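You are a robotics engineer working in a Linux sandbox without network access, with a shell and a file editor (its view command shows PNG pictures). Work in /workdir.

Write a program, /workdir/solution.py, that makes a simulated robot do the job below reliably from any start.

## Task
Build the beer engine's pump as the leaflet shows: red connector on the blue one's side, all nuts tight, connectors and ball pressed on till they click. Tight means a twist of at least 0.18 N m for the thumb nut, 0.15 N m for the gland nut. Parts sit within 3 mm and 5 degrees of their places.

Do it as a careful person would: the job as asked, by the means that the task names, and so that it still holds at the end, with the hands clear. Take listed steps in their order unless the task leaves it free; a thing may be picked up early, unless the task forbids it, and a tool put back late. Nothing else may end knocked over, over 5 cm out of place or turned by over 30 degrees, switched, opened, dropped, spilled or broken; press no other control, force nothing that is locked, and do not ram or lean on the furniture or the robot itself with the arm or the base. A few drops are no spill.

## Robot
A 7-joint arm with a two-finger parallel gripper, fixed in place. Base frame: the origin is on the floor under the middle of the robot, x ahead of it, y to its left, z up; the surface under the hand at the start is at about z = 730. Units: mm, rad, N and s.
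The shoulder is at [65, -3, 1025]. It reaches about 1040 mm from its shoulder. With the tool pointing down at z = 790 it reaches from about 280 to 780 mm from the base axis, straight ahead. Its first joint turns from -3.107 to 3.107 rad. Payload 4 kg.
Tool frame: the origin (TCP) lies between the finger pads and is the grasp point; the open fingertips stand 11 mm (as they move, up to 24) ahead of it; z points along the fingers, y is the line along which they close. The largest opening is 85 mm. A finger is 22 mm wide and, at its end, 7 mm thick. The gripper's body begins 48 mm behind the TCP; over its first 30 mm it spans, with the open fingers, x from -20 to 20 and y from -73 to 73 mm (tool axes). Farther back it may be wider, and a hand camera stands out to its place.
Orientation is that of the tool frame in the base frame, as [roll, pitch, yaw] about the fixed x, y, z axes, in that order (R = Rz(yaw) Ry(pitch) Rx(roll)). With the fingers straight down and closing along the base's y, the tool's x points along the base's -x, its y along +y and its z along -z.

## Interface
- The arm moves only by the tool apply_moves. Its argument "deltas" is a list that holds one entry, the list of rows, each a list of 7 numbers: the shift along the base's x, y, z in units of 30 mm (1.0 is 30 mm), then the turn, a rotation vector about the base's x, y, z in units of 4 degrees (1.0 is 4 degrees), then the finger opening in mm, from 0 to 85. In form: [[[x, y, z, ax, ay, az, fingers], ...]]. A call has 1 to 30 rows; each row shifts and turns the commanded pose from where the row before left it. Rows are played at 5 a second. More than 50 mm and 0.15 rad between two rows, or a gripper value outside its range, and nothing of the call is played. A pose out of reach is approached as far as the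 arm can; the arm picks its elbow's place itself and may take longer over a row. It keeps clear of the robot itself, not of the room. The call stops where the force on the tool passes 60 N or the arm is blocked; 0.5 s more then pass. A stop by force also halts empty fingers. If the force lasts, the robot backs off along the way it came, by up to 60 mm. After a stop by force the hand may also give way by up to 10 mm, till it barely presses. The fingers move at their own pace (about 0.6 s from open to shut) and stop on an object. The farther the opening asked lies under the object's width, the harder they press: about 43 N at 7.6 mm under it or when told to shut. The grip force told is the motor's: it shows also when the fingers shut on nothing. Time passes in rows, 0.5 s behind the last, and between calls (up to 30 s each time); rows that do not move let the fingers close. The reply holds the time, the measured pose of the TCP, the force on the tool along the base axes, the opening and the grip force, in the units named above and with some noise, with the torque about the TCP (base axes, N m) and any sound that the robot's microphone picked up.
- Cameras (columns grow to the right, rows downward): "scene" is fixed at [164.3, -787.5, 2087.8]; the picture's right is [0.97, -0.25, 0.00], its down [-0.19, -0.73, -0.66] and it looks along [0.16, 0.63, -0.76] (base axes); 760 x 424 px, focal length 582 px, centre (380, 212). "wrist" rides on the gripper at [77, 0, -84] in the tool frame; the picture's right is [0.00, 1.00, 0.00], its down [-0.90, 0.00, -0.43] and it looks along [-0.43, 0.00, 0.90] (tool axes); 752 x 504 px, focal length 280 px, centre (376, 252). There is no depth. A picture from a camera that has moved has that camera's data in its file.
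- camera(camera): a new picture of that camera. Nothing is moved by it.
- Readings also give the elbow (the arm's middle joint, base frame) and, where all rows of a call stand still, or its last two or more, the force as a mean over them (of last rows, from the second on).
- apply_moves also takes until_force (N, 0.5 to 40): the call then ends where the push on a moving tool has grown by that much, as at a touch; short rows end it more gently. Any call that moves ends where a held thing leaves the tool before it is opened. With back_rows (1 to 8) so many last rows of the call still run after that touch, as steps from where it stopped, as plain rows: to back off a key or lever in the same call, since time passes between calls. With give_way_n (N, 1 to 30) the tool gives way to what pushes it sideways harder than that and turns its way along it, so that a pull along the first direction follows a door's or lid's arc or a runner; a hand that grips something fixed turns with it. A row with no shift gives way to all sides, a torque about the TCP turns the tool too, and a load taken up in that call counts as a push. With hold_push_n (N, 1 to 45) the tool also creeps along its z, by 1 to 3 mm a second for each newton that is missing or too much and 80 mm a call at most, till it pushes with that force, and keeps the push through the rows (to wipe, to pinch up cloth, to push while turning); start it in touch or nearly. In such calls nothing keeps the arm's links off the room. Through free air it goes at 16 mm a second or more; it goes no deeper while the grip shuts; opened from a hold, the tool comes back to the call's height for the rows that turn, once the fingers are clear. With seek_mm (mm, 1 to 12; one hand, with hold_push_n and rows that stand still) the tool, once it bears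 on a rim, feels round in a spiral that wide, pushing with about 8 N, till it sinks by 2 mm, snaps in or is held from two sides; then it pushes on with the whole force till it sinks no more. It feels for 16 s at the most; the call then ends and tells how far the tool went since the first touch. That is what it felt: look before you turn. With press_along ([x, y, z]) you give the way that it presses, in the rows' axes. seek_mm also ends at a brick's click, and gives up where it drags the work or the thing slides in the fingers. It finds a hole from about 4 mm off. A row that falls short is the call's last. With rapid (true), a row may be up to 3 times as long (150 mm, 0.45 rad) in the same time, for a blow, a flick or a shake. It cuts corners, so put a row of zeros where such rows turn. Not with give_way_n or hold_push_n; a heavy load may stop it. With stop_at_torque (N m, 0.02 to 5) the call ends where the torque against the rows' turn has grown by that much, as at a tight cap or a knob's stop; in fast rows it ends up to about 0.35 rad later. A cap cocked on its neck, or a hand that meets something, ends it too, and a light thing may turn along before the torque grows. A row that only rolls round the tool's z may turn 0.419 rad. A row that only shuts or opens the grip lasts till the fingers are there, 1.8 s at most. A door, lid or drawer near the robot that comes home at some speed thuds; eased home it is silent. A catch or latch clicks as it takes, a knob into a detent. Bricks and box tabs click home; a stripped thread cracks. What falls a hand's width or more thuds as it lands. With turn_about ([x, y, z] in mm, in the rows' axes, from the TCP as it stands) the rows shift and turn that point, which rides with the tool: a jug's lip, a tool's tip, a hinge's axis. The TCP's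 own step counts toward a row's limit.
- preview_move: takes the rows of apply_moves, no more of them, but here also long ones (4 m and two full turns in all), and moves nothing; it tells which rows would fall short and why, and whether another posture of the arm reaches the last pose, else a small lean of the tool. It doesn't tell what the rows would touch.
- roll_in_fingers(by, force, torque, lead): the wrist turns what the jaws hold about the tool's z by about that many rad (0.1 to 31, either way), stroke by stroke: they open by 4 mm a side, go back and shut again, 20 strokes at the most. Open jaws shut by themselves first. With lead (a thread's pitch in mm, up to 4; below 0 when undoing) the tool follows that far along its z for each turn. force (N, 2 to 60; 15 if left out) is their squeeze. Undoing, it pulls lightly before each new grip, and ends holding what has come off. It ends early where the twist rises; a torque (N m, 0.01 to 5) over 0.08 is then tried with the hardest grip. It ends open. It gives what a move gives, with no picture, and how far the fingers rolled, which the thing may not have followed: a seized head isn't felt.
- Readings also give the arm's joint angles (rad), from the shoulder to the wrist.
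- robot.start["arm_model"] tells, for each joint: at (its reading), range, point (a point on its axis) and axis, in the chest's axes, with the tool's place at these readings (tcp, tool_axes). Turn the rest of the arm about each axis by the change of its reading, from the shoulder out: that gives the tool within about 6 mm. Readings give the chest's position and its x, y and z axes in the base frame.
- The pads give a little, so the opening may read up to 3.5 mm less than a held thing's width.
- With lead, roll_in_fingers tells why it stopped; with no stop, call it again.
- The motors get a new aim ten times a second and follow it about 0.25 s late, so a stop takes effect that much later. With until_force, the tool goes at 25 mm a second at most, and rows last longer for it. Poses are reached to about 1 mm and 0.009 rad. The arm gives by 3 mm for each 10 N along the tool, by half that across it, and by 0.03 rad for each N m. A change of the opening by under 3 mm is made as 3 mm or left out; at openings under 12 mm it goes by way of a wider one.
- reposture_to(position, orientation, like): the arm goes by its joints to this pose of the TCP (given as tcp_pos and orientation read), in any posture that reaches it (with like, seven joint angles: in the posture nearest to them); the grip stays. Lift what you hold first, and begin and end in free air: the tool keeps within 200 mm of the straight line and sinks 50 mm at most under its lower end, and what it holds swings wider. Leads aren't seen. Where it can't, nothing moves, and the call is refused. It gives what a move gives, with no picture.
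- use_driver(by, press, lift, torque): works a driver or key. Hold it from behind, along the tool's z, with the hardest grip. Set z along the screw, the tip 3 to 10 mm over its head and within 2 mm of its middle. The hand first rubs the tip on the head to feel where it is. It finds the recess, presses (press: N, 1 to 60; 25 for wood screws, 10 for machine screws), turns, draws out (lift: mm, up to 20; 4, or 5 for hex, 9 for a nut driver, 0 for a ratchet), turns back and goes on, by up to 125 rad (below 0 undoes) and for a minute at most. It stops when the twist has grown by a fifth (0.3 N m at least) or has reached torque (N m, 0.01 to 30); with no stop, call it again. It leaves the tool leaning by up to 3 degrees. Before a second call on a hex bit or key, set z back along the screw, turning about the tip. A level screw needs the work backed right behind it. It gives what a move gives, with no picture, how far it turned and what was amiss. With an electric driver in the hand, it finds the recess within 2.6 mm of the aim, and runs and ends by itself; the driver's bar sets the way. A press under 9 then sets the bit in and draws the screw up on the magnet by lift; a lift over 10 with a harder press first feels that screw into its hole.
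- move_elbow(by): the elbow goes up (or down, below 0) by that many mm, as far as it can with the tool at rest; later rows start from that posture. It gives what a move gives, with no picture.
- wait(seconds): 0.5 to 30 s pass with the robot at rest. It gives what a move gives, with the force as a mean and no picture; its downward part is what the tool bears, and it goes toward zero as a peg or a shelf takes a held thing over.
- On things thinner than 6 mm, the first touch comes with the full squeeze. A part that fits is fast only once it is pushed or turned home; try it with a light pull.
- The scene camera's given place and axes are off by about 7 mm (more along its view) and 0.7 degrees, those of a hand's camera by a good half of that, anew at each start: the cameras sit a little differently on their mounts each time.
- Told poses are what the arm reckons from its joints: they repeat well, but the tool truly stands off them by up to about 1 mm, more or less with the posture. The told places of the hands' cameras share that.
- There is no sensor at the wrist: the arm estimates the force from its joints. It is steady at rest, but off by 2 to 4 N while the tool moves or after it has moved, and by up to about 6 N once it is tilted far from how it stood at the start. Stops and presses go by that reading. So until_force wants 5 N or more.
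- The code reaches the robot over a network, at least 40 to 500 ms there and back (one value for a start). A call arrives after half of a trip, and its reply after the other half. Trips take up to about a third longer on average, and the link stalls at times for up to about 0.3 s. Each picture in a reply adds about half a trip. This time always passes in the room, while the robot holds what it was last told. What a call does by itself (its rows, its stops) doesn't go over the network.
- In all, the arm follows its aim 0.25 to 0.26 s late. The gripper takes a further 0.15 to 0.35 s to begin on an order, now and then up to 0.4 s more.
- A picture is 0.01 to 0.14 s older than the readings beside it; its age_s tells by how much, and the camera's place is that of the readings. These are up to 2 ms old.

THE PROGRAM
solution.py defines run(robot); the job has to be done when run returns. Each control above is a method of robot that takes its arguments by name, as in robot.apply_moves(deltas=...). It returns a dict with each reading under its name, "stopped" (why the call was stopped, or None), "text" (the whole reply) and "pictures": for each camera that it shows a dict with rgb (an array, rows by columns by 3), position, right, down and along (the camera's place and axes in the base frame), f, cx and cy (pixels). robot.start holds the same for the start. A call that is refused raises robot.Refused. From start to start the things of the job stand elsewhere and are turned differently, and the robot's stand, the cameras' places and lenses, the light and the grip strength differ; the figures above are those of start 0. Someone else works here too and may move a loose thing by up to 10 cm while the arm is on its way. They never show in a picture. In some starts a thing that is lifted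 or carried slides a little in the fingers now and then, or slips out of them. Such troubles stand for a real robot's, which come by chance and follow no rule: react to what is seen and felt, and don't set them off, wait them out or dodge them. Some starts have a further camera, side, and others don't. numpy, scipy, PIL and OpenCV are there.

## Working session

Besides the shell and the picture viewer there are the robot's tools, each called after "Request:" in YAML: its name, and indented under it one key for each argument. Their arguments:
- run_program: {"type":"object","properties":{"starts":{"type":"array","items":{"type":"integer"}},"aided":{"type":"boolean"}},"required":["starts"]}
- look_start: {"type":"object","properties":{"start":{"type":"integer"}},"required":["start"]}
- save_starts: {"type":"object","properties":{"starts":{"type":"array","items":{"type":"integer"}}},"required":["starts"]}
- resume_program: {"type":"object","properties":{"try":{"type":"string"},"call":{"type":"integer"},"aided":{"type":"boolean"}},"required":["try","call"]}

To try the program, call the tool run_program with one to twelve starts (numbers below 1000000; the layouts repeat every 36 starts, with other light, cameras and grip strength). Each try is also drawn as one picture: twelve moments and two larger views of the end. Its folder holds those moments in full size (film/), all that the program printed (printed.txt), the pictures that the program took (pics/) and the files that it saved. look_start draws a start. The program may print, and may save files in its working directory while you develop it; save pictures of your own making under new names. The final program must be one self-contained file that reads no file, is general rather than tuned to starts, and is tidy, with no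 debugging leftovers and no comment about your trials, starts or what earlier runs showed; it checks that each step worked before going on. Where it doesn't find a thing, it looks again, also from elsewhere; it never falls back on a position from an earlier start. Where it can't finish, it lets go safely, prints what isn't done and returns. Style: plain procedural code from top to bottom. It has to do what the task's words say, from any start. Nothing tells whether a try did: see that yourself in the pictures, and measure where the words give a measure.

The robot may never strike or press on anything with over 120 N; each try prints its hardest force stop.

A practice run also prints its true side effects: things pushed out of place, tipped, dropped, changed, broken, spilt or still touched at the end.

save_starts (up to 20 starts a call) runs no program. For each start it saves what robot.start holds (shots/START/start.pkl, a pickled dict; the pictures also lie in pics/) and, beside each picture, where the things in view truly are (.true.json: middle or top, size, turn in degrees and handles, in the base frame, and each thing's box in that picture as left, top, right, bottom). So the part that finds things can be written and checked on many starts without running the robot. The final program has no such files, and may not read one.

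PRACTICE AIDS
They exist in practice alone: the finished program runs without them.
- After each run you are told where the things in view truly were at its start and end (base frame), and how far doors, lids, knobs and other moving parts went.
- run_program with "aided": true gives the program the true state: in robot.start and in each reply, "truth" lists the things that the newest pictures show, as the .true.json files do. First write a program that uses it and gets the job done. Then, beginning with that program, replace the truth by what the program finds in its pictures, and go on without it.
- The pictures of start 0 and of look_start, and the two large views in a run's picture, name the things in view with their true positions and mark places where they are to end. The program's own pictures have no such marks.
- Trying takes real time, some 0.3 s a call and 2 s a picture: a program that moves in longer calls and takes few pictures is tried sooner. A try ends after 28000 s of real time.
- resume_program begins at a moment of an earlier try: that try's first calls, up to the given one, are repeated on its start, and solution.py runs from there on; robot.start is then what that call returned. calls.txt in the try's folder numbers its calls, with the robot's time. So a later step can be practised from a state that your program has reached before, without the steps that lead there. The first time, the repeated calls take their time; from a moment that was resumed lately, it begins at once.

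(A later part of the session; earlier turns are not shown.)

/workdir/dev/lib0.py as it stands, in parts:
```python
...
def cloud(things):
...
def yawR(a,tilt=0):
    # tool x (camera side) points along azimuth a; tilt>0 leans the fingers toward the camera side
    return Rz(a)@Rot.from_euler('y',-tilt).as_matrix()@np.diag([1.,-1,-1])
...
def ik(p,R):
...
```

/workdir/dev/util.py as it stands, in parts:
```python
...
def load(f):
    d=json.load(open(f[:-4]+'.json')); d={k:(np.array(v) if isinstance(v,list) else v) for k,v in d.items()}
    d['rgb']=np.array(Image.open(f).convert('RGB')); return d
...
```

View /tmp/a.png

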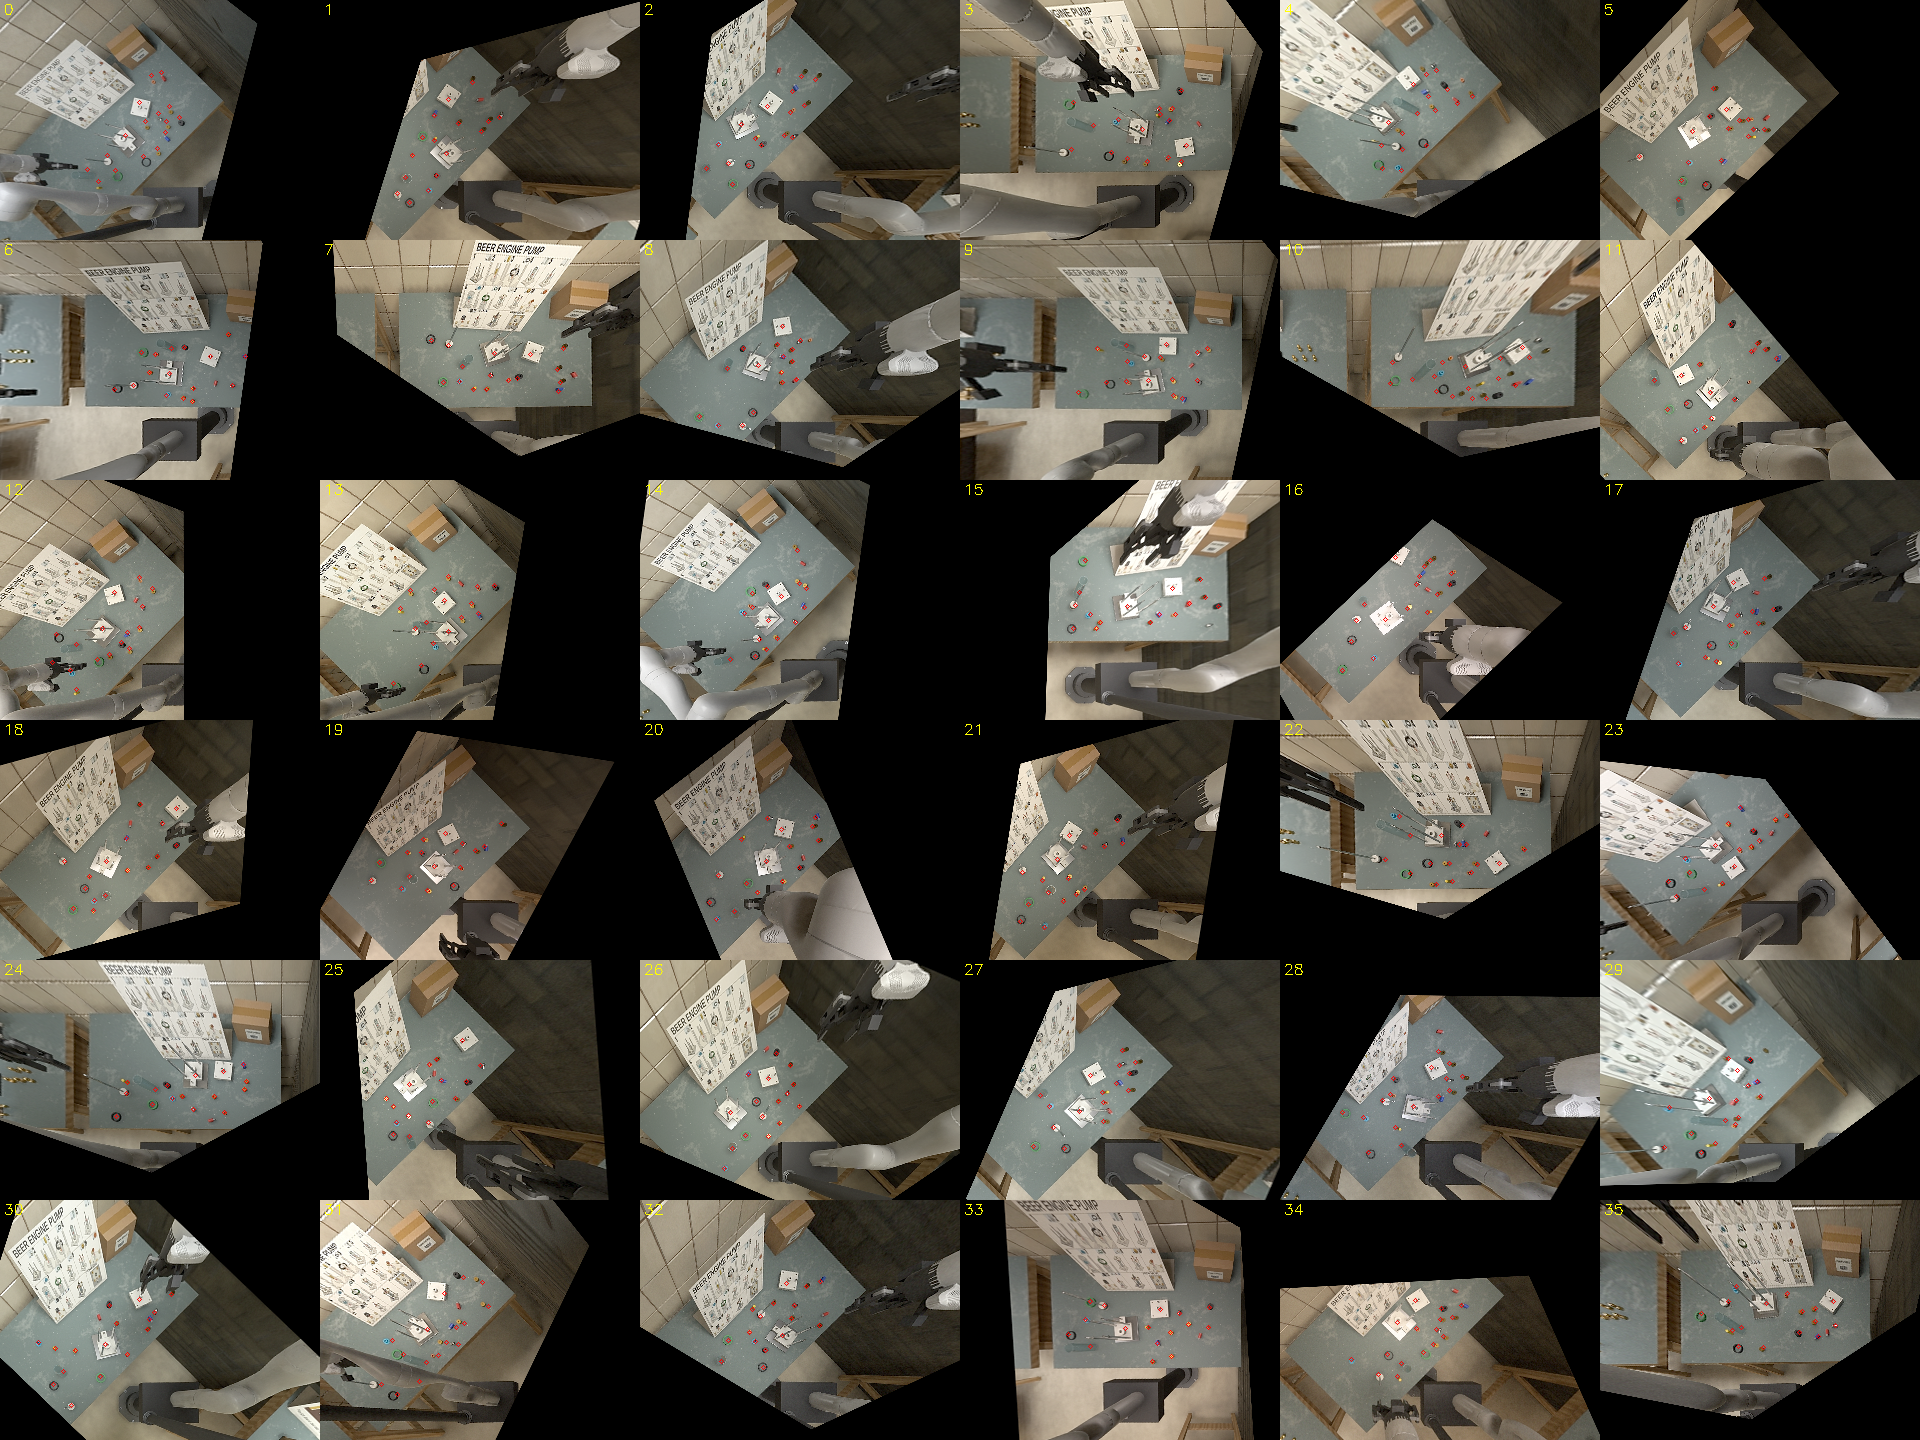

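```bash
cd /workdir; python - <<'E'
import pickle,numpy as np
for s in (0,3,7,25):
    d=pickle.load(open(f'shots/{s}/start.pkl','rb'))
    print(d.keys()); print(d['chest position'],d['tcp_pos'],d['orientation'],d['joint angles'])
print(d['arm_model']); print(d['text'])
print({k:v for k,v in d['pictures']['wrist'].items() if k!='rgb'})
zs=set()
for s in range(36):
    d=pickle.load(open(f'shots/{s}/start.pkl','rb')); print(s,d['chest position'],d['tcp_pos'],d['orientation'],d['pictures']['wrist']['f'],d['pictures']['wrist']['rgb'].shape)
E
cat runs/011_start3/calls.txt | head -20
```

```text
dict_keys(['stopped', 'text', 'time', 'tcp_pos', 'orientation', 'wrist_force', 'moment', 'gripper_width', 'grip_force', 'joint angles', 'elbow', 'chest position', 'chest axes', 'pictures', 'arm_model'])
[-0.0, -0.0, 1024.6] [267.0, 374.6, 1036.4] [3.14, 0.0, 3.141] [1.037, 0.3, -0.035, 1.531, 0.01, 1.309, 2.068]
dict_keys(['stopped', 'text', 'time', 'tcp_pos', 'orientation', 'wrist_force', 'moment', 'gripper_width', 'grip_force', 'joint angles', 'elbow', 'chest position', 'chest axes', 'pictures', 'arm_model'])
[0.1, -0.0, 1024.8] [523.0, -146.1, 1019.1] [3.141, 0.002, -3.14] [0.154, 0.504, 0.757, 1.393, -0.346, 1.377, -2.532]
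dict_keys(['stopped', 'text', 'time', 'tcp_pos', 'orientation', 'wrist_force', 'moment', 'gripper_width', 'grip_force', 'joint angles', 'elbow', 'chest position', 'chest axes', 'pictures', 'arm_model'])
[0.1, -0.1, 1024.9] [473.9, -38.9, 1071.6] [3.14, 0.002, 3.141] [2.166, -0.77, 1.426, 1.508, 0.77, 1.714, 2.485]
dict_keys(['stopped', 'text', 'time', 'tcp_pos', 'orientation', 'wrist_force', 'moment', 'gripper_width', 'grip_force', 'joint angles', 'elbow', 'chest position', 'chest axes', 'pictures', 'arm_model'])
[-0.2, 0.0, 1024.7] [266.2, 374.8, 1060.6] [-3.142, 0.0, 3.142] [1.028, 0.288, -0.049, 1.47, 0.014, 1.384, 2.063]
{'at': [1.02765, 0.28868, -0.04939, 1.46887, 0.01379, 1.38492, 2.0635], 'range': [[-3.05433, 3.05433], [-2.19911, 2.19911], [-3.05433, 3.05433], [0.03491, 2.53073], [-3.05433, 3.05433], [-2.04204, 2.04204], [-3.05433, 3.05433]], 'point': [[60.0, 0.0, -128.4], [64.6, -2.8, 0.0], [101.0, 45.2, 201.7], [126.3, 99.5, 403.4], [217.7, 282.9, 364.9], [266.8, 374.7, 345.3], [266.6, 374.8, 177.8]], 'axis': [[0.0, 0.0, 1.0], [-0.8561, 0.5168, 0.0], [-0.1471, -0.2437, -0.9586], [-0.8795, 0.4756, 0.0141], [-0.4652, -0.8656, 0.1853], [-0.8808, 0.4734, 0.0004], [0.0006, 0.0002, 1.0]], 'slides': [False, False, False, False, False, False, False], 'tcp': [266.5, 374.7, 35.8], 'tool_axes': [[-1.0, 0.0005, 0.0006], [0.0005, 1.0, -0.0002], [-0.0006, -0.0002, -1.0]]}
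time: 0.0
tcp_pos: [266.2, 374.8, 1060.6]
orientation: [-3.142, 0.0, 3.142]
wrist_force: [0.0, 0.0, 0.0]
moment: [0.0, 0.0, 0.0]
gripper_width: 85.1
grip_force: 0.1
joint angles: [1.028, 0.288, -0.049, 1.47, 0.014, 1.384, 2.063]
elbow: [126.0, 98.9, 1427.8]
chest position: [-0.2, 0.0, 1024.7]
chest axes: [[1.0, 0.0, 0.0], [0.0, 1.0, 0.0], [0.0, 0.0, 1.0]]
{'position': array([ 190.1,  374.9, 1145.1]), 'right': array([ 1.9e-03,  1.0e+00, -3.0e-04]), 'down': array([ 0.9034, -0.0016,  0.4289]), 'along': array([ 0.4289, -0.0011, -0.9034]), 'f': 279.9, 'cx': 376.0, 'cy': 252.0, 'age_s': 0.036}
0 [-0.0, -0.0, 1024.6] [267.0, 374.6, 1036.4] [3.14, 0.0, 3.141] 279.9 (504, 752, 3)
1 [0.3, 0.0, 1024.8] [476.9, 259.9, 1060.8] [-3.14, 0.0, -3.141] 279.9 (504, 752, 3)
2 [0.0, 0.1, 1024.8] [459.1, 27.6, 1068.4] [3.141, 0.002, -3.141] 279.9 (504, 752, 3)
3 [0.1, -0.0, 1024.8] [523.0, -146.1, 1019.1] [3.141, 0.002, -3.14] 279.9 (504, 752, 3)
4 [0.1, -0.2, 1024.7] [346.7, 301.9, 1084.4] [3.14, 0.0, -3.141] 279.9 (504, 752, 3)
5 [0.1, 0.0, 1024.9] [196.9, 415.3, 1016.5] [3.14, 0.0, -3.14] 279.9 (504, 752, 3)
6 [-0.0, 0.0, 1024.8] [369.3, 309.3, 1075.8] [3.141, 0.0, -3.142] 279.9 (504, 752, 3)
7 [0.1, -0.1, 1024.9] [473.9, -38.9, 1071.6] [3.14, 0.002, 3.141] 279.9 (504, 752, 3)
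8 [0.2, 0.0, 1024.7] [370.4, 273.0, 1083.2] [-3.141, 0.002, -3.141] 279.9 (504, 752, 3)
9 [-0.1, -0.1, 1024.8] [458.2, 39.1, 1051.2] [3.141, 0.0, -3.141] 279.9 (504, 752, 3)
10 [0.0, 0.0, 1024.7] [452.5, 80.5, 1063.7] [-3.142, 0.0, -3.141] 279.9 (504, 752, 3)
11 [-0.2, 0.1, 1024.8] [7.4, 459.4, 1055.6] [3.142, 0.0, -3.138] 279.9 (504, 752, 3)
12 [0.1, 0.0, 1024.7] [209.3, 409.2, 985.3] [3.14, 0.002, 3.141] 279.9 (504, 752, 3)
13 [0.1, -0.1, 1024.7] [87.2, 411.8, 982.9] [3.142, 0.0, -3.141] 279.9 (504, 752, 3)
14 [0.1, 0.1, 1024.7] [273.2, 369.8, 1059.1] [-3.141, 0.0, 3.142] 279.9 (504, 752, 3)
15 [-0.0, 0.0, 1024.8] [470.1, 272.8, 1048.5] [3.142, 0.0, -3.141] 279.9 (504, 752, 3)
16 [-0.1, 0.0, 1024.9] [356.3, 290.8, 1030.5] [-3.141, 0.002, 3.142] 279.9 (504, 752, 3)
17 [0.1, -0.2, 1024.8] [440.6, 131.9, 1055.6] [-3.141, 0.0, 3.14] 279.9 (504, 752, 3)
18 [-0.0, -0.1, 1024.8] [423.2, 178.1, 1011.8] [-3.141, -0.002, -3.14] 279.9 (504, 752, 3)
19 [-0.0, 0.1, 1024.7] [151.4, 438.9, 1061.5] [3.142, 0.0, 3.142] 279.9 (504, 752, 3)
20 [0.0, -0.1, 1024.9] [186.4, 411.2, 1050.1] [3.141, 0.0, 3.142] 279.9 (504, 752, 3)
21 [0.2, 0.1, 1024.8] [400.7, 291.1, 1090.3] [-3.141, 0.0, -3.141] 279.9 (504, 752, 3)
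22 [-0.1, 0.1, 1024.8] [458.4, 17.9, 1045.0] [-3.141, 0.002, -3.142] 279.9 (504, 752, 3)
23 [0.1, -0.0, 1024.6] [182.9, 422.1, 1025.5] [-3.142, 0.0, -3.142] 279.9 (504, 752, 3)
24 [-0.0, -0.1, 1024.7] [395.7, 191.1, 1026.4] [-3.141, 0.0, -3.142] 279.9 (504, 752, 3)
25 [-0.2, 0.0, 1024.7] [266.2, 374.8, 1060.6] [-3.142, 0.0, 3.142] 279.9 (504, 752, 3)
26 [-0.1, -0.2, 1024.9] [458.0, 175.1, 1074.4] [-3.142, 0.0, -3.142] 279.9 (504, 752, 3)
27 [0.1, 0.0, 1024.9] [136.9, 350.2, 1088.0] [-3.14, -0.002, 3.141] 279.9 (504, 752, 3)
28 [-0.1, 0.2, 1024.8] [457.4, 237.8, 1080.2] [-3.142, 0.0, -3.141] 279.9 (504, 752, 3)
29 [-0.0, -0.2, 1025.0] [163.5, 406.2, 1091.3] [3.142, 0.0, 3.141] 279.9 (504, 752, 3)
30 [-0.1, 0.1, 1024.8] [468.9, 275.2, 1020.8] [3.142, 0.0, 3.141] 279.9 (504, 752, 3)
31 [-0.3, -0.1, 1024.8] [193.9, 417.1, 1001.5] [3.141, 0.002, -3.141] 279.9 (504, 752, 3)
32 [0.2, 0.1, 1024.8] [441.7, 128.5, 1050.1] [3.141, 0.0, 3.142] 279.9 (504, 752, 3)
33 [0.0, -0.1, 1024.8] [445.7, 310.9, 1038.6] [3.142, 0.0, 3.141] 279.9 (504, 752, 3)
34 [-0.0, -0.1, 1024.7] [184.7, 443.3, 1007.9] [3.141, 0.0, 3.141] 279.9 (504, 752, 3)
35 [-0.0, -0.1, 1024.7] [462.0, -61.8, 1079.7] [3.142, 0.0, -3.14] 279.9 (504, 752, 3)
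1 6.2 s apply_moves
2 7.5 s apply_moves
3 8.8 s apply_moves
4 10.1 s apply_moves
5 10.2 s camera
6 11.8 s apply_moves
7 12.8 s wait
8 12.9 s camera
9 15.1 s apply_moves
10 16.2 s apply_moves
11 17.4 s apply_moves
12 18.3 s apply_moves
13 18.3 s camera
14 19.1 s apply_moves
15 20.1 s apply_moves
16 21.4 s apply_moves
17 21.5 s camera
18 23.1 s apply_moves
19 24.1 s wait
20 24.2 s camera
```

```bash
mkdir -p /workdir/src; cd /workdir; cat > src/a_motion.py <<'E'
"""Builds the beer engine's pump in the order of the leaflet."""
import cv2
import numpy as np
from scipy.optimize import least_squares
from scipy.spatial.transform import Rotation

# Lengths are in mm and angles in rad. Heights named "z" are in the base frame,
# all other heights count from the table top or from a part's own bottom.
TABLE = 730.0
UP = np.array([0.0, 0.0, 1.0])
SHOULDER = np.array([60.0, 0.0, 1024.75])
UPPER_ARM, FOREARM, HAND = 420.8, 314.3, 309.5

arm = {}      # the robot, its last reply, its measured and its commanded pose
things = {}   # what is known of each loose part
pump = {}     # where the pump stands and what is fitted
room = {}     # leaflet, carton and the patch of table that the parts came from


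class Trouble(Exception):
    """A step did not come out as it should."""


# ---------------------------------------------------------------- geometry

def wrap(a):
    return (a + np.pi) % (2 * np.pi) - np.pi


def heading(a):
    return np.array([np.cos(a), np.sin(a), 0.0])


def turn(vector):
    return Rotation.from_rotvec(vector).as_matrix()


def about_z(a):
    c, s = np.cos(a), np.sin(a)
    return np.array([[c, -s, 0], [s, c, 0], [0, 0, 1.0]])


def bearing(p):
    return np.arctan2(p[1] - SHOULDER[1], p[0] - SHOULDER[0])


def distance_out(p):
    return np.hypot(p[0] - SHOULDER[0], p[1] - SHOULDER[1])


def polar(a, r, z):
    return np.array([SHOULDER[0] + r * np.cos(a), SHOULDER[1] + r * np.sin(a), z])


def hand_axes(yaw, lean=0.0):
    """Fingers down, camera toward yaw; a lean above 0 points the fingers that way too."""
    c, s = np.cos(lean), np.sin(lean)
    return about_z(yaw) @ np.array([[c, 0, s], [0, -1.0, 0], [s, 0, -c]])


def yaw_of(R):
    return np.arctan2(R[0, 1], -R[1, 1]) * -1.0


def joints_for(p, R):
    """Joint angles with the elbow up, or None where the pose is not well within reach."""
    w = np.asarray(p) - R[:, 2] * HAND - SHOULDER
    d = np.linalg.norm(w)
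    if not 265 < d < 726 or np.hypot(w[0], w[1]) < 120:
        return None
    elbow = np.arccos((d * d - UPPER_ARM ** 2 - FOREARM ** 2) / (2 * UPPER_ARM * FOREARM))
    first = np.arctan2(w[1], w[0])
    second = np.arctan2(np.hypot(w[0], w[1]), w[2]) - np.arctan2(
        FOREARM * np.sin(elbow), UPPER_ARM + FOREARM * np.cos(elbow))
    M = (about_z(first) @ turn([0, second + elbow, 0])).T @ R @ np.diag([-1.0, -1, 1])
    fifth, sixth, seventh = -np.arctan2(M[1, 2], M[0, 2]), np.arccos(M[2, 2]), -np.arctan2(M[2, 1], -M[2, 0])
    if not 0.15 < sixth < 1.98 or abs(fifth) > 2.2 or abs(seventh) > 2.85:
        return None
    return np.array([first, second, 0, elbow, fifth, sixth, seventh])


def finger_reach(opening):
    """How far the fingertips stand ahead of the TCP."""
    return np.sqrt(57.5 ** 2 - (opening / 2 - 5.7) ** 2) - 33.2


# ---------------------------------------------------------------- keeping the hand clear

def hand_points(opening):
    """Points on the skin of the hand, in the tool frame."""
    key = ("hand", round(opening))
    if key not in arm:
        t, h = finger_reach(opening), opening / 2
        boxes = [(-20, 20, -45, 45, -106, -48, 6), (-38, 38, -40, 40, -300, -103, 13),
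                 (-56, -29, -19, 19, -122, -83, 7), (37, 101, -18, 18, -130, -83, 7),
                 (0, 79, -47, 47, -168, -141, 10)]
        for x, y0, y1, z0, z1, gap in ((11, h, h + 8, t - 38, t, 4), (11, h, h + 15, t - 40, t - 6, 4),
                                       (20, min(h, 12), h + 34, t - 62, t - 38, 5),
                                       (8, 20, max(h + 34, 64) + 2, -96, t - 55, 6)):
            boxes += [(-x, x, y0, y1, z0, z1, gap), (-x, x, -y1, -y0, z0, z1, gap)]
        skin = []
        for box in boxes:
            low, high = np.array(box[0:6:2], float), np.array(box[1:6:2], float)
            axes = [np.linspace(a, b, int((b - a) / box[6]) + 2) for a, b in zip(low, high)]
            grid = np.stack(np.meshgrid(*axes), -1).reshape(-1, 3)
            skin.append(grid[((grid == low) | (grid == high))[:, :2].any(1) | (grid[:, 2] == high[2])])
        arm[key] = np.vstack(skin).astype(np.float32)
    return arm[key]


def column(p, top, radius=0.0, half=(0.0, 0.0), yaw=0.0):
    """An obstacle that fills everything from the table up to the height top."""
    return [p[0], p[1], TABLE + top, radius, half[0], half[1], yaw]


def gap_to(points, columns):
    """The least distance between points and columns."""
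    least = 99.0
    low, high = points.min(0), points.max(0)
    for x, y, top, radius, hx, hy, yaw in columns:
        span = radius + np.hypot(hx, hy) + least
        if top + least < low[2] or not (low[0] - span < x < high[0] + span and low[1] - span < y < high[1] + span):
            continue
        near = points[points[:, 2] < top + least]
        if len(near):
            dx, dy, c, s = near[:, 0] - x, near[:, 1] - y, np.cos(yaw), np.sin(yaw)
            side = np.hypot(np.maximum(abs(dx * c + dy * s) - hx, 0), np.maximum(abs(dy * c - dx * s) - hy, 0)) - radius
            over = near[:, 2] - top
            least = min(least, float((np.hypot(np.maximum(side, 0), np.maximum(over, 0))
                                      + np.minimum(np.maximum(side, over), 0)).min()))
    return least


def hand_gap(p, R, opening, columns):
    """How clear the hand is at this pose and on its way straight down to it."""
    skin = hand_points(opening)
    points = skin @ R.T + p
    return min(gap_to(points, columns), points[skin[:, 2] < -20, 2].min() - TABLE)


# ---------------------------------------------------------------- moving

def note(reply, follow=False):
    """Keeps a reply; after a stop the commanded pose is the measured one again."""
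    arm["reply"] = reply
    arm["p"] = np.array(reply["tcp_pos"], float)
    arm["R"] = Rotation.from_euler("xyz", reply["orientation"]).as_matrix()
    arm["width"] = reply["gripper_width"]
    arm["force"] = np.array(reply["wrist_force"], float)
    if follow or reply.get("stopped"):
        arm["aim p"], arm["aim R"] = arm["p"], arm["R"]
    return reply


def play(poses, grip=None, **options):
    """Sends the tool through these poses, one row each."""
    if grip is not None:
        arm["grip"] = float(grip)
    for first in range(0, len(poses), 30):
        rows = []
        for p, R in poses[first:first + 30]:
            spin = Rotation.from_matrix(R @ arm["aim R"].T).as_rotvec()
            rows.append([float(v) for v in (*(p - arm["aim p"]) / 30, *np.degrees(spin) / 4, arm["grip"])])
            arm["aim p"], arm["aim R"] = p, R
        reply = note(arm["robot"].apply_moves(deltas=[rows], **options), follow=any(
            key in options for key in ("hold_push_n", "give_way_n")))
        if reply["stopped"]:
            break
    return reply


def between(p0, R0, p1, R1, step=40.0, swing=0.13):
    spin = Rotation.from_matrix(R1 @ R0.T).as_rotvec()
    n = int(max(np.linalg.norm(p1 - p0) / step, np.linalg.norm(spin) / swing)) + 1
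    return [(p0 + (p1 - p0) * i / n, turn(spin * i / n) @ R0) for i in range(1, n + 1)]


def move(p, R=None, grip=None, step=40.0, **options):
    """A straight move."""
    R = arm["aim R"] if R is None else R
    return play(between(arm["aim p"], arm["aim R"], np.asarray(p, float), R, step), grip, **options)


def shift(by, step=20.0, **options):
    return move(arm["aim p"] + by, step=step, **options)


def set_grip(opening):
    return play([(arm["aim p"], arm["aim R"])], opening)


def pause(seconds=0.5):
    return note(arm["robot"].wait(seconds=seconds))


def settle(p, R, point=np.zeros(3), within=0.3):
    """Trims the command till this point of the tool truly reads where the pose would put it."""
    for _ in range(4):
        miss = p + R @ point - arm["p"] - arm["R"] @ point
        twist = Rotation.from_matrix(R @ arm["R"].T).as_rotvec()
        if np.linalg.norm(miss * [1, 1, 0.4]) < within and np.linalg.norm(twist) < 0.004:
            break
        if np.linalg.norm(miss) > 6:
            raise Trouble("the hand did not reach its place")
        play([(arm["aim p"] + 0.8 * (p - arm["p"]), turn(0.8 * twist) @ arm["aim R"])])


def change_posture(p, R):
    """Goes by the joints to a pose high over the table, elbow up."""
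    try:
        note(arm["robot"].reposture_to(position=[float(v) for v in p], like=[float(v) for v in joints_for(p, R)],
                                       orientation=[float(v) for v in Rotation.from_matrix(R).as_euler("xyz")]), True)
    except arm["robot"].Refused:
        return False
    arm["aim p"], arm["aim R"] = np.array(p, float), R
    return np.linalg.norm(arm["p"] - p) < 5


def swing_path(p0, R0, q0, p1, R1):
    """Poses along an arc round the robot; the hand turns the way its last joint allows."""
    q1 = joints_for(p1, R1)
    guess = q1[0] + q1[6] - q0[0] - q0[6] - (q1[4] * np.cos(q1[5]) - q0[4] * np.cos(q0[5])) * 0
    yaw0 = yaw_of(R0)
    total = guess + wrap(yaw_of(R1) - yaw0 - guess)
    rest = Rotation.from_matrix((about_z(total) @ R0).T @ R1).as_rotvec()
    a0, a1, r0, r1 = bearing(p0), bearing(p1), distance_out(p0), distance_out(p1)
    length = np.linalg.norm([(a1 - a0) * max(r0, r1), r1 - r0, p1[2] - p0[2]])
    n = int(max(length / 36, (abs(total) + np.linalg.norm(rest)) / 0.12)) + 2
    shares = np.cumsum([0.5] + [1.0] * (n - 1) + [0.5]) / n
    return [(polar(a0 + (a1 - a0) * s, r0 + (r1 - r0) * s, p0[2] + (p1[2] - p0[2]) * s),
             about_z(total * s) @ R0 @ turn(rest * s)) for s in shares]


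def travel(p, R, grip=None, load=None):
    """Up, across at the lowest height that clears everything, and down to the pose.

    load holds points on the carried part, in the tool frame."""
    p = np.asarray(p, float)
    opening = max(arm["width"], arm["grip"] if grip is None else grip)
    skin = hand_points(min(opening, 85))[::3]
    if load is not None:
        skin = np.vstack([skin, load])
    columns = obstacles()
    p0, R0, q0 = arm["aim p"], arm["aim R"], arm["reply"]["joint angles"]
    if joints_for(p, R) is None:
        raise Trouble("a pose is out of reach")
    for z in np.arange(min(p0[2], p[2]), TABLE + 470, 15.0):
        start, end = drawn_in(p0, R0, max(p0[2], z)), drawn_in(p, R, max(p[2], z))
        path = swing_path(start, R0, q0, end, R)
        path = [(drawn_in(q, Q, q[2]), Q) for q, Q in path]
        clouds = [skin @ Q.T + q for q, Q in path[:-1]]
        if all(cloud[:, 2].min() > TABLE + 20 and gap_to(cloud, columns) > 22 for cloud in clouds):
            break
    poses, last = between(p0, R0, start, R0, 30), (start, R0)
    for pose in path:
        poses += between(*last, *pose, 48, 0.145)
        last = pose
    reply = play(poses, grip)
    if reply["stopped"] and "left the tool" in reply["stopped"]:
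        raise Trouble("the part left the fingers")
    if np.linalg.norm(arm["p"] - end) > 6 or np.linalg.norm(arm["R"] - R) > 0.05:
        arm["aim p"], arm["aim R"] = arm["p"], arm["R"]
        raise Trouble("the arm stopped on its way: %s" % reply["stopped"])
    if abs(arm["reply"]["joint angles"][2]) > 0.25:
        note(arm["robot"].move_elbow(by=150))
    if np.linalg.norm(end - p) > 0.1:
        move(p, R, step=30)


def drawn_in(p, R, z):
    """The point at height z over p, or nearer to the robot where that is out of reach."""
    q = np.array([p[0], p[1], z])
    wrist = q - R[:, 2] * HAND - SHOULDER
    over = np.hypot(wrist[0], wrist[1]) - np.sqrt(max(725.9 ** 2 - wrist[2] ** 2, 1))
    return q - max(over, 0) * heading(np.arctan2(wrist[1], wrist[0]))

E
python - <<'E'
import sys,pickle; sys.path.insert(0,'/workdir/src'); sys.path.insert(0,'/workdir/dev')
from a_motion import *
import lib0
for a in (0.3,2,-2.5):
  for l in (0,.5,-.3):
    R=hand_axes(a,l); print(np.abs(R-lib0.yawR(a,l)).max(), yaw_of(R), joints_for([500,200,800],R), lib0.ik([500,200,800],R))
print(len(hand_points(30)))
E
```

```text
1.1102230246251565e-16 -0.3 [ 0.42662749  0.70938113  0.          1.70378761 -0.          0.72842391
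 -0.12662749] [ 4.26627493e-01  7.09381131e-01  0.00000000e+00  1.70378761e+00
  1.38777878e-17  7.28423913e-01 -1.26627493e-01]
2.220446049250313e-16 -0.3 None [ 0.48231977  0.60611376  0.          2.2219714   2.6869905   0.19927653
 -2.85523482]
2.220446049250313e-16 -0.3 [ 0.4065086   0.88969366  0.          1.34646017 -0.03366063  1.20402792
 -0.0897104 ] [ 0.4065086   0.88969366  0.          1.34646017 -0.03366063  1.20402792
 -0.0897104 ]
1.1102230246251565e-16 -2.0 [ 0.42662749  0.70938113  0.          1.70378761 -0.          0.72842391
  1.57337251] [ 0.42662749  0.70938113  0.          1.70378761 -0.          0.72842391
  1.57337251]
1.6653345369377348e-16 -2.0 [ 0.12897925  0.81329008  0.          1.63766399 -0.60076041  0.94449092
  2.29187509] [ 0.12897925  0.81329008  0.          1.63766399 -0.60076041  0.94449092
  2.29187509]
1.6653345369377348e-16 -2.0 [0.61374368 0.74743481 0.         1.68098932 0.41129713 0.81339242
 1.08668459] [0.61374368 0.74743481 0.         1.68098932 0.41129713 0.81339242
 1.08668459]
1.1102230246251565e-16 2.5 None [ 0.42662749  0.70938113  0.          1.70378761 -0.          0.72842391
 -2.92662749]
2.220446049250313e-16 2.5 None [ 0.4769629   1.03862657  0.          1.09105135  0.07881639  1.50640829
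 -3.00189876]
2.220446049250313e-16 2.5 [ 0.37714457  0.60919234  0.          2.02156819 -0.34017984  0.23362098
 -2.55683715] [ 0.37714457  0.60919234  0.          2.02156819 -0.34017984  0.23362098
 -2.55683715]
3653
```

```bash
cd /workdir; python - <<'E'
s=open('src/a_motion.py').read()
s=s.replace("return np.arctan2(R[0, 1], -R[1, 1]) * -1.0","return np.arctan2(R[0, 1], -R[1, 1])")
s=s.replace("""    if not 0.15 < sixth < 1.98 or abs(fifth) > 2.2 or abs(seventh) > 2.85:
        return None""","""    if abs(fifth) > np.pi / 2:
        fifth, sixth, seventh = wrap(fifth + np.pi), -sixth, wrap(seventh + np.pi)
    if abs(sixth) > 1.98 or abs(fifth) > 1.3 or abs(seventh) > 2.85:
        return None""")
s=s.replace("guess = q1[0] + q1[6] - q0[0] - q0[6] - (q1[4] * np.cos(q1[5]) - q0[4] * np.cos(q0[5])) * 0","guess = q1[0] + q1[6] + q1[4] * np.cos(q1[5]) - q0[0] - q0[6] - q0[4] * np.cos(q0[5])")
open('src/a_motion.py','w').write(s)
E
cat > dev/x_mech.py <<'E'
import sys,json
# radius, height, fingertip height, opening before, grip, width held, side offset
PARTS = {
 "foot valve": (8,27,17,32,0,16,0), "bottom seal": (29,8,2.5,18,0,9,25.7), "pump barrel": (25.5,95,65,70,0,51,0),
 "piston": (21,160,122,34,0,10,0), "flap valve": (17.5,12,4.5,36,15,17,0), "top seal": (30,9,2.5,18,0,10,26),
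 "top block": (74,35,24,44,0,24,0), "thumb nut": (13,15,6,44,0,26,0), "gland seal": (10,9,2,36,17,19,0),
 "gland nut": (17.5,21,8,52,0,35,0), "rod ball": (17,21,3,40,0,20,0), "inlet connector": (21,19,2,38,0,19,0), "outlet connector": (21,19,2,38,0,19,0)}
def kind(n): return n.rstrip(' 0123456789')
def sh(tag):
    r=arm['reply']; extra=[l for l in r['text'].split('\n') if l.split(':')[0] not in ('time','tcp_pos','orientation','wrist_force','moment','gripper_width','grip_force','joint angles','elbow','chest position','chest axes','truth')]
    print('%-22s t=%.0f'%(tag,r['time']),np.round(arm['p']-[*pump['p'][:2],TABLE],1),'aim-p',np.round(arm['aim p']-arm['p'],1),'F',r['wrist_force'],'M',r['moment'],'w',r['gripper_width'],r['grip_force'],'q3 %.2f q7 %.2f'%(r['joint angles'][2],r['joint angles'][6]),str(extra)[:400] if extra else '')
LOG=[]
def truth(r):
    for t in r.get('truth',[]):
        n=t['name']; c=np.array([*t['centre'][:2],t['foot_top_z'][0]])
        if n=='pump base':
            y=np.radians(t['yaw']); pump['p']=np.array([*c[:2],TABLE])+about_z(y)@[0,18.5,0]; pump['yaw']=y; continue
        if n=='thumb nut':
            ks=[k for k in things if kind(k)==n]; d=[np.linalg.norm(things[k]['p']-c) for k in ks]
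            if arm.get('busy','').startswith(n) and (not d or min(d)>3): n=arm['busy']
            else: n=ks[int(np.argmin(d))] if d and (min(d)<15 or len(ks)==4) else f'thumb nut {len(ks)+1}'
        things.setdefault(n,{}).update(p=c,yaw=np.radians(t['yaw']),tilt=t['tilt'],t=t)
def pic(tag,cam='wrist'):
    r=arm['robot'].camera(camera=cam); truth(r); LOG.append((tag,cam,arm['reply']['tcp_pos'],arm['reply']['orientation'],arm['width'],[*pump['p'],pump['yaw']],r.get('truth'))); json.dump(dict(log=LOG),open('log.json','w')); return r
def rel(n):
    t=things[n]['t']; d=about_z(-pump['yaw'])@(np.array(t['centre'])-pump['p'])
    print('   TRUE',n,np.round(d[:2],1),'z',np.array(t['foot_top_z'])-TABLE,'size',t['size'],'tilt',t['tilt'],'yaw rel',round(t['yaw']-np.degrees(pump['yaw'])),'base',np.round(pump['p'][:2],1),round(np.degrees(pump['yaw'])))
def on_pump(x,y,h): return pump['p']+about_z(pump['yaw'])@[x,y,h]
STUDS=[(40,40),(-40,40),(-40,-40),(40,-40)]
def pump_columns():
    d=pump['fitted']; y=pump['yaw']
    C=[column(on_pump(0,-18.5,0),5,0,(75,78),y),column(pump['p'],24,0,(52,52),y),column(on_pump(0,-72,0),24,0,(16,21),y),column(on_pump(0,-77,0),36,5),column(pump['p'],40,21.3)]
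    for s in STUDS: C+=[column(on_pump(*s,0),132,6),column(on_pump(*s,0),156,3)]
    if 'pump barrel' in d: C.append(column(pump['p'],127,25.5))
    if 'piston' in d: C.append(column(pump['p'],205,5))
    if 'top block' in d: C+=[column(pump['p'],144,0,(52,52),y),column(pump['p'],157,12),column(on_pump(0,-40,0),157,5)]
    for i,s in enumerate(STUDS):
        if i<sum(kind(k)=='thumb nut' for k in d): C.append(column(on_pump(*s,0),159,13))
    if 'gland nut' in d: C.append(column(pump['p'],172,17.5))
    if 'rod ball' in d: C.append(column(pump['p'],225,10.5))
    if 'inlet connector' in d: C.append(column(on_pump(0,-77,0),66,9.5))
    if 'outlet connector' in d: C.append(column(on_pump(0,-40,0),186,9.5))
    return C
def obstacles(but=None):
    C=pump_columns()
    for n,t in things.items():
        if n in pump['fitted'] or n==but or n==arm.get('held'): continue
        r,h=PARTS[kind(n)][:2]
        if t.get('upright'): r,h=10.5,40
        if n=='piston': C+=[column(t['p'],14,21),column(t['p'],160,5)]
        elif n=='top block': C+=[column(t['p'],23,0,(52,52),t['yaw']),column(t['p'],35,45)]
        else: C.append(column(t['p'],h,r))
    return C
def hold_for(n,lean,side=1,tip=None):
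    r,h,t,op,g,w,off=PARTS[kind(n)]; t=t if tip is None else tip
    x=-np.clip(lean/0.3,-1,1)*6.6
    up=np.array([np.sin(lean),0,-np.cos(lean)])
    return np.array([x,side*off,finger_reach(w)])-up*(t+(11-abs(x))*abs(np.sin(lean)))
def best_yaw(X,hold,lean,opening,cols,yaws,want,rise=30,enough=12):
    best=None
    for a in yaws:
        R=hand_axes(a,lean); p=X-R@hold
        if joints_for(p,R) is None or joints_for(p+UP*rise,R) is None: continue
        g=hand_gap(p,R,opening,cols); sc=min(g,enough)-1.0*abs(wrap(a-want))
        if best is None or sc>best[0]: best=(sc,g,a)
    return best
ALL=np.radians(np.arange(0,360,10))
def load_points(n,hold,lean):
    r,h=PARTS[kind(n)][:2]; Rp=hand_axes(0,lean).T
    return np.array([hold+Rp@[r*np.cos(a),r*np.sin(a),0] for a in np.linspace(0,6.28,24)]+[hold])
def pick(n,lean=0.0,side=1,yaws=ALL,tip=None):
    r,h,t,op,g,w,off=PARTS[kind(n)]; hold=hold_for(n,lean,side,tip); arm['busy']=n
    for _ in range(3):
        X=things[n]['p'].copy(); X[2]=TABLE
        b=best_yaw(X,hold,lean,op,obstacles(n),yaws,bearing(X))
        if b is None or b[1]<2: raise Trouble('no grasp for '+n+str(b))
        R=hand_axes(b[2],lean); p=X-R@hold
        travel(p+UP*(h-(t if tip is None else tip)+25 if n!='piston' else 55),R,op); pic(n+' above')
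        if np.linalg.norm(things[n]['p'][:2]-X[:2])<3: break
        print('MOVED',n)
    move(p+UP*3,step=15); settle(p+UP*3,R); shift(-UP*3); set_grip(g); sh(n+' grip gap %.0f'%b[1])
    arm['held']=n; arm['hold']=hold; arm['lean']=lean; arm['load']=load_points(n,hold,lean); arm['part yaw']=things[n]['yaw']-b[2]
    shift(UP*20,step=8); sh(' lifted'); pic(n+' held')
def put_down(X,a):
    n=arm['held']; R=hand_axes(a,arm['lean']); p=X-R@arm['hold']
    travel(p+UP*20,R,load=arm['load']); move(p+UP*3,step=10); shift(-UP*3,step=2); sh(' put down'); set_grip(PARTS[kind(n)][3]); arm['held']=None; things[n]['p']=X
    shift(UP*(PARTS[kind(n)][1]-PARTS[kind(n)][2]+25)); pic(n+' staged'); print('   staged',X,things[n]['t'])
def free_spot(n,near):
    C=obstacles(n); best=None; hull=room['hull']
    for r in range(330,660,20):
        for a in np.arange(-1.2,2,20/r):
            X=polar(a,r,TABLE)
            if cv2.pointPolygonTest(hull,(float(X[0]),float(X[1])),True)<0: continue
            g=min(gap_to(X[None],[c])-0.35*(c[2]-TABLE) for c in C)-PARTS[kind(n)][0]
            sc=min(g,40)-np.linalg.norm(X-near)/60
            if best is None or sc>best[0]: best=(sc,g,X)
    return best[2]
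def fetch(n):
    X=things[n]['p']; lim=690 if n!='piston' else 660
    if distance_out(X)<lim: return
    for lean in (0.2,0.35,0.5,0.62,0.74,0.85):
        b=best_yaw(X,hold_for(n,lean),lean,PARTS[kind(n)][3],obstacles(n),bearing(X)+np.radians([0,-10,10,-20,20]),bearing(X),rise=60 if n!='piston' else 90)
        if b and b[1]>4: break
    print('FETCH',n,distance_out(X),lean,b)
    pick(n,lean,yaws=[b[2]]); Y=free_spot(n,X)
    b=best_yaw(Y,arm['hold'],lean,PARTS[kind(n)][3],obstacles(n),bearing(Y)+np.radians([0,-10,10,-20,20]),bearing(Y))
    put_down(Y,b[2])
def carry(X,yaws,tag,opening=None):
    n=arm['held']; cols=obstacles()
    b=best_yaw(X[0],arm['hold'],arm['lean'],opening or PARTS[kind(n)][3],cols,yaws,bearing(X[0]),rise=X[1])
    print('  carry',n,b)
    R=hand_axes(b[2],arm['lean']); p=X[0]-R@arm['hold']; travel(p+UP*X[1],R,load=arm['load']); sh(' over'); pic(n+' over'); rel(n)
    return R
def bottom(): return (arm['p']+arm['R']@arm['hold'])[2]-TABLE
def to(R,xy,h,fine=True):
    p=on_pump(*xy,h)-R@arm['hold']; move(p,R,step=15)
    if fine: settle(p,R,arm['hold'])
def down(h,f=8,step=3):
    shift(-UP*(bottom()-h),step=step,until_force=f); sh(' down to %.0f: %.1f'%(h,bottom()))
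def release(op,rise=60):
    n=arm['held']; set_grip(op); sh(' released'); pic(n+' released'); rel(n); arm['held']=None; pump['fitted'].append(n); shift(UP*rise); pic(n+' after'); rel(n)
def square(): return pump['yaw']+np.arange(4)*np.pi/2
def s_foot():
    n='foot valve'; fetch(n); pick(n); R=carry((on_pump(0,0,23),140),square(),n); to(R,(0,0),44); pic('foot near'); rel(n); down(15); release(26,130)
def s_bseal():
    n='bottom seal'; fetch(n); pick(n); R=carry((on_pump(0,0,38),130),square(),n); to(R,(0,0),45); pic('bseal near'); rel(n); down(30); release(16,130)
def s_barrel():
    n='pump barrel'; fetch(n); pick(n); R=carry((on_pump(0,0,32),135),square(),n); to(R,(0,0),45); pic('barrel near'); rel(n); down(20,10); release(62,80)
def s_piston():
    n='piston'; fetch(n); pick(n); R=carry((on_pump(0,0,42),125),square(),n); to(R,(0,0),133); pic('piston near'); rel(n); down(100,10); down(25,10,5); release(30,60)
def s_flap():
    n='flap valve'; fetch(n); pick(n); R=carry((on_pump(0,0,145),70),square(),n); c=about_z(-pump['yaw'])@(things['piston']['p']-pump['p']); top=things['piston']['t']['foot_top_z'][1]-TABLE
    to(R,c[:2],top+4); pic('flap near'); rel(n); down(top-55,6); release(30,70)
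def s_tseal():
    n='top seal'; fetch(n); best=None
    for lean in (0.6,0.7,0.8):
        for side in (1,-1):
            b=best_yaw(on_pump(0,0,123),hold_for(n,lean,side),lean,16,[c for c in pump_columns() if c[3]!=25.5],ALL,bearing(pump['p']),rise=95); print(lean,side,b)
            if b and (best is None or b[1]-lean*10>best[0]): best=(b[1]-lean*10,lean,side,b[2])
    pick(n,best[1],best[2]); R=carry((on_pump(0,0,123),95),[best[3]],n); to(R,(0,0),133); pic('tseal near'); rel(n); down(115,6); release(16,90)
def s_block():
    n='top block'; fetch(n); pick(n,yaws=things[n]['yaw']+np.arange(4)*np.pi/2); top=things['piston']['t']['foot_top_z'][1]-TABLE
    R=carry((on_pump(0,0,122),top+12-122),[pump['yaw']-arm['part yaw']],n); c=about_z(-pump['yaw'])@(things['piston']['p']-pump['p'])
    to(R,c[:2],top+4); pic('block near'); rel(n); down(top-30); to(R,(0,0),152); pic('block near2'); rel(n); down(110,10); release(40,70)
def screw(n,tq):
    for k in range(4):
        note(arm['robot'].roll_in_fingers(by=31,force=15,torque=tq,lead=1.0),True); arm['grip']=arm['width']; sh(' roll'); pic(n+' rolled'); rel(n)
        if 'twist' in arm['reply']['text'] or arm['reply']['stopped']: break
def s_nut(i):
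    n=f'thumb nut {i+1}'; fetch(n); pick(n); s=STUDS[i]; a=pump['yaw']+np.arctan2(s[1],s[0])
    R=carry((on_pump(*s,144),30),[a,a+np.pi],n,34); to(R,s,160); pic('nut near'); rel(n); down(140,6); pic('nut on'); rel(n); screw(n,0.25); release(40,70)
def run(robot):
    sys.stdout=open('out.txt','w',buffering=1); np.set_printoptions(precision=2,suppress=True)
    arm['robot']=robot; note(robot.start,True); arm['grip']=arm['width']; pump['fitted']=[]; truth(robot.start)
    move([*arm['p'][:2],1090]); a=bearing(pump['p'])
    print(change_posture(polar(a,450,1090),hand_axes(a)))
    for da in (-.6,0,.6,0):
        travel(polar(a+da,500,1060),hand_axes(a+da,.44)); pic('survey'); sh('survey')
    print(sorted(things)); room['hull']=cv2.convexHull(np.array([t['p'][:2] for t in things.values()],np.float32))
    try:
        for f in (s_foot,s_bseal,s_barrel,s_piston,s_flap,s_tseal,s_block): f()
        s_nut(0)
    except Exception as e:
        import traceback; traceback.print_exc(file=sys.stdout)
E
cat src/a_motion.py dev/x_mech.py > solution.py; python -c "import solution"
```

```text
(no output)
```

Request:
run_program:
  starts: [3,10]
  aided: true

```text
start 3: the program crashed; ended at 0 s after 1 calls; force stops 0; side effects: none; picture: runs/012_start3/film.png
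truly, at the start (base frame, mm): pump base middle [490.0, -41.0, 808.0], turned -99.0 degrees; foot valve middle [582.0, -153.0, 743.0], turned -107.0 degrees; bottom seal middle [344.0, 151.0, 734.0], turned 150.0 degrees; pump barrel middle [515.0, 268.0, 777.0], turned 51.0 degrees; piston middle [366.0, 404.0, 810.0], turned -130.0 degrees; flap valve middle [552.0, 108.0, 736.0], turned 111.0 degrees; top seal middle [662.0, 390.0, 734.0], turned -172.0 degrees; top block middle [389.0, -313.0, 747.0], turned 9.0 degrees; gland seal middle [317.0, -203.0, 734.0], turned 27.0 degrees; thumb nut middle [291.0, -73.0, 737.0], turned -15.0 degrees; thumb nut middle [308.0, 51.0, 737.0], turned 129.0 degrees; thumb nut middle [622.0, -228.0, 737.0], turned 156.0 degrees; thumb nut middle [288.0, -282.0, 737.0], turned -106.0 degrees; gland nut middle [736.0, -283.0, 741.0], turned 62.0 degrees; rod ball middle [621.0, -146.0, 739.0], turned -6.0 degrees; inlet connector middle [546.0, -207.0, 739.0], turned -125.0 degrees
truly, at the end (base frame, mm): pump base middle [490.0, -41.0, 808.0], turned -99.0 degrees; foot valve middle [582.0, -153.0, 743.0], turned -107.0 degrees; bottom seal middle [344.0, 151.0, 734.0], turned 150.0 degrees; pump barrel middle [515.0, 268.0, 777.0], turned 51.0 degrees; piston middle [366.0, 404.0, 810.0], turned -130.0 degrees; flap valve middle [552.0, 108.0, 736.0], turned 111.0 degrees; top seal middle [662.0, 390.0, 734.0], turned -172.0 degrees; top block middle [389.0, -313.0, 747.0], turned 9.0 degrees; gland seal middle [317.0, -203.0, 734.0], turned 27.0 degrees; thumb nut middle [291.0, -73.0, 737.0], turned -15.0 degrees; thumb nut middle [308.0, 51.0, 737.0], turned 129.0 degrees; thumb nut middle [622.0, -228.0, 737.0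], turned 156.0 degrees; thumb nut middle [288.0, -282.0, 737.0], turned -106.0 degrees; gland nut middle [736.0, -283.0, 741.0], turned 62.0 degrees; rod ball middle [621.0, -146.0, 739.0], turned -6.0 degrees; inlet connector middle [546.0, -207.0, 739.0], turned -125.0 degrees
Traceback (most recent call last):
  File "solution.py", line 433, in run
    move([*arm['p'][:2],1090]); a=bearing(pump['p'])
    ~~~~^^^^^^^^^^^^^^^^^^^^^^
  File "solution.py", line 183, in move
    return play(between(arm["aim p"], arm["aim R"], np.asarray(p, float), R, step), grip, **options)
  File "solution.py", line 167, in play
    reply = note(arm["robot"].apply_moves(deltas=[rows], **options), follow=any(
                 ~~~~~~~~~~~~~~~~~~~~~~~~^^^^^^^^^^^^^^^^^^^^^^^^^^
Refused: 85.2 is not a number from 0 to 85

start 10: the program crashed; ended at 0 s after 1 calls; force stops 0; side effects: none; picture: runs/012_start10/film.png
truly, at the start (base frame, mm): pump base middle [508.0, -57.0, 808.0], turned 19.0 degrees; foot valve middle [374.0, -81.0, 743.0], turned -80.0 degrees; bottom seal middle [352.0, 119.0, 734.0], turned 53.0 degrees; pump barrel middle [431.0, 271.0, 777.0], turned 2.0 degrees; piston middle [534.0, 397.0, 810.0], turned 127.0 degrees; flap valve middle [447.0, 136.0, 736.0], turned 30.0 degrees; top seal middle [405.0, 407.0, 734.0], turned -157.0 degrees; top block middle [557.0, -278.0, 747.0], turned 128.0 degrees; gland seal middle [534.0, 82.0, 734.0], turned -26.0 degrees; thumb nut middle [322.0, 19.0, 737.0], turned -14.0 degrees; thumb nut middle [312.0, -106.0, 737.0], turned 93.0 degrees; thumb nut middle [436.0, -263.0, 737.0], turned -77.0 degrees; thumb nut middle [566.0, -462.0, 737.0], turned 19.0 degrees; gland nut middle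 [309.0, -188.0, 741.0], turned -92.0 degrees; rod ball middle [627.0, -417.0, 739.0], turned 158.0 degrees; inlet connector middle [390.0, -369.0, 739.0], turned 44.0 degrees
truly, at the end (base frame, mm): pump base middle [508.0, -57.0, 808.0], turned 19.0 degrees; foot valve middle [374.0, -81.0, 743.0], turned -80.0 degrees; bottom seal middle [352.0, 119.0, 734.0], turned 53.0 degrees; pump barrel middle [431.0, 271.0, 777.0], turned 2.0 degrees; piston middle [534.0, 397.0, 810.0], turned 127.0 degrees; flap valve middle [447.0, 136.0, 736.0], turned 30.0 degrees; top seal middle [405.0, 407.0, 734.0], turned -157.0 degrees; top block middle [557.0, -278.0, 747.0], turned 128.0 degrees; gland seal middle [534.0, 82.0, 734.0], turned -26.0 degrees; thumb nut middle [322.0, 19.0, 737.0], turned -14.0 degrees; thumb nut middle [312.0, -106.0, 737.0], turned 93.0 degrees; thumb nut middle [436.0, -263.0, 737.0], turned -77.0 degrees; thumb nut middle [566.0, -462.0, 737.0], turned 19.0 degrees; gland nut middle [309.0, -188.0, 741.0], turned -92.0 degrees; rod ball middle [627.0, -417.0, 739.0], turned 158.0 degrees; inlet connector middle [390.0, -369.0, 739.0], turned 44.0 degrees
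Traceback (most recent call last):
  File "solution.py", line 433, in run
    move([*arm['p'][:2],1090]); a=bearing(pump['p'])
    ~~~~^^^^^^^^^^^^^^^^^^^^^^
  File "solution.py", line 183, in move
    return play(between(arm["aim p"], arm["aim R"], np.asarray(p, float), R, step), grip, **options)
  File "solution.py", line 167, in play
    reply = note(arm["robot"].apply_moves(deltas=[rows], **options), follow=any(
                 ~~~~~~~~~~~~~~~~~~~~~~~~^^^^^^^^^^^^^^^^^^^^^^^^^^
Refused: 85.1 is not a number from 0 to 85
```

```bash
cd /workdir; sed -i "s/arm\['grip'\]=arm\['width'\]; pump/arm['grip']=85.0; pump/" dev/x_mech.py; cat src/a_motion.py dev/x_mech.py > solution.py
```

```text
(no output)
```

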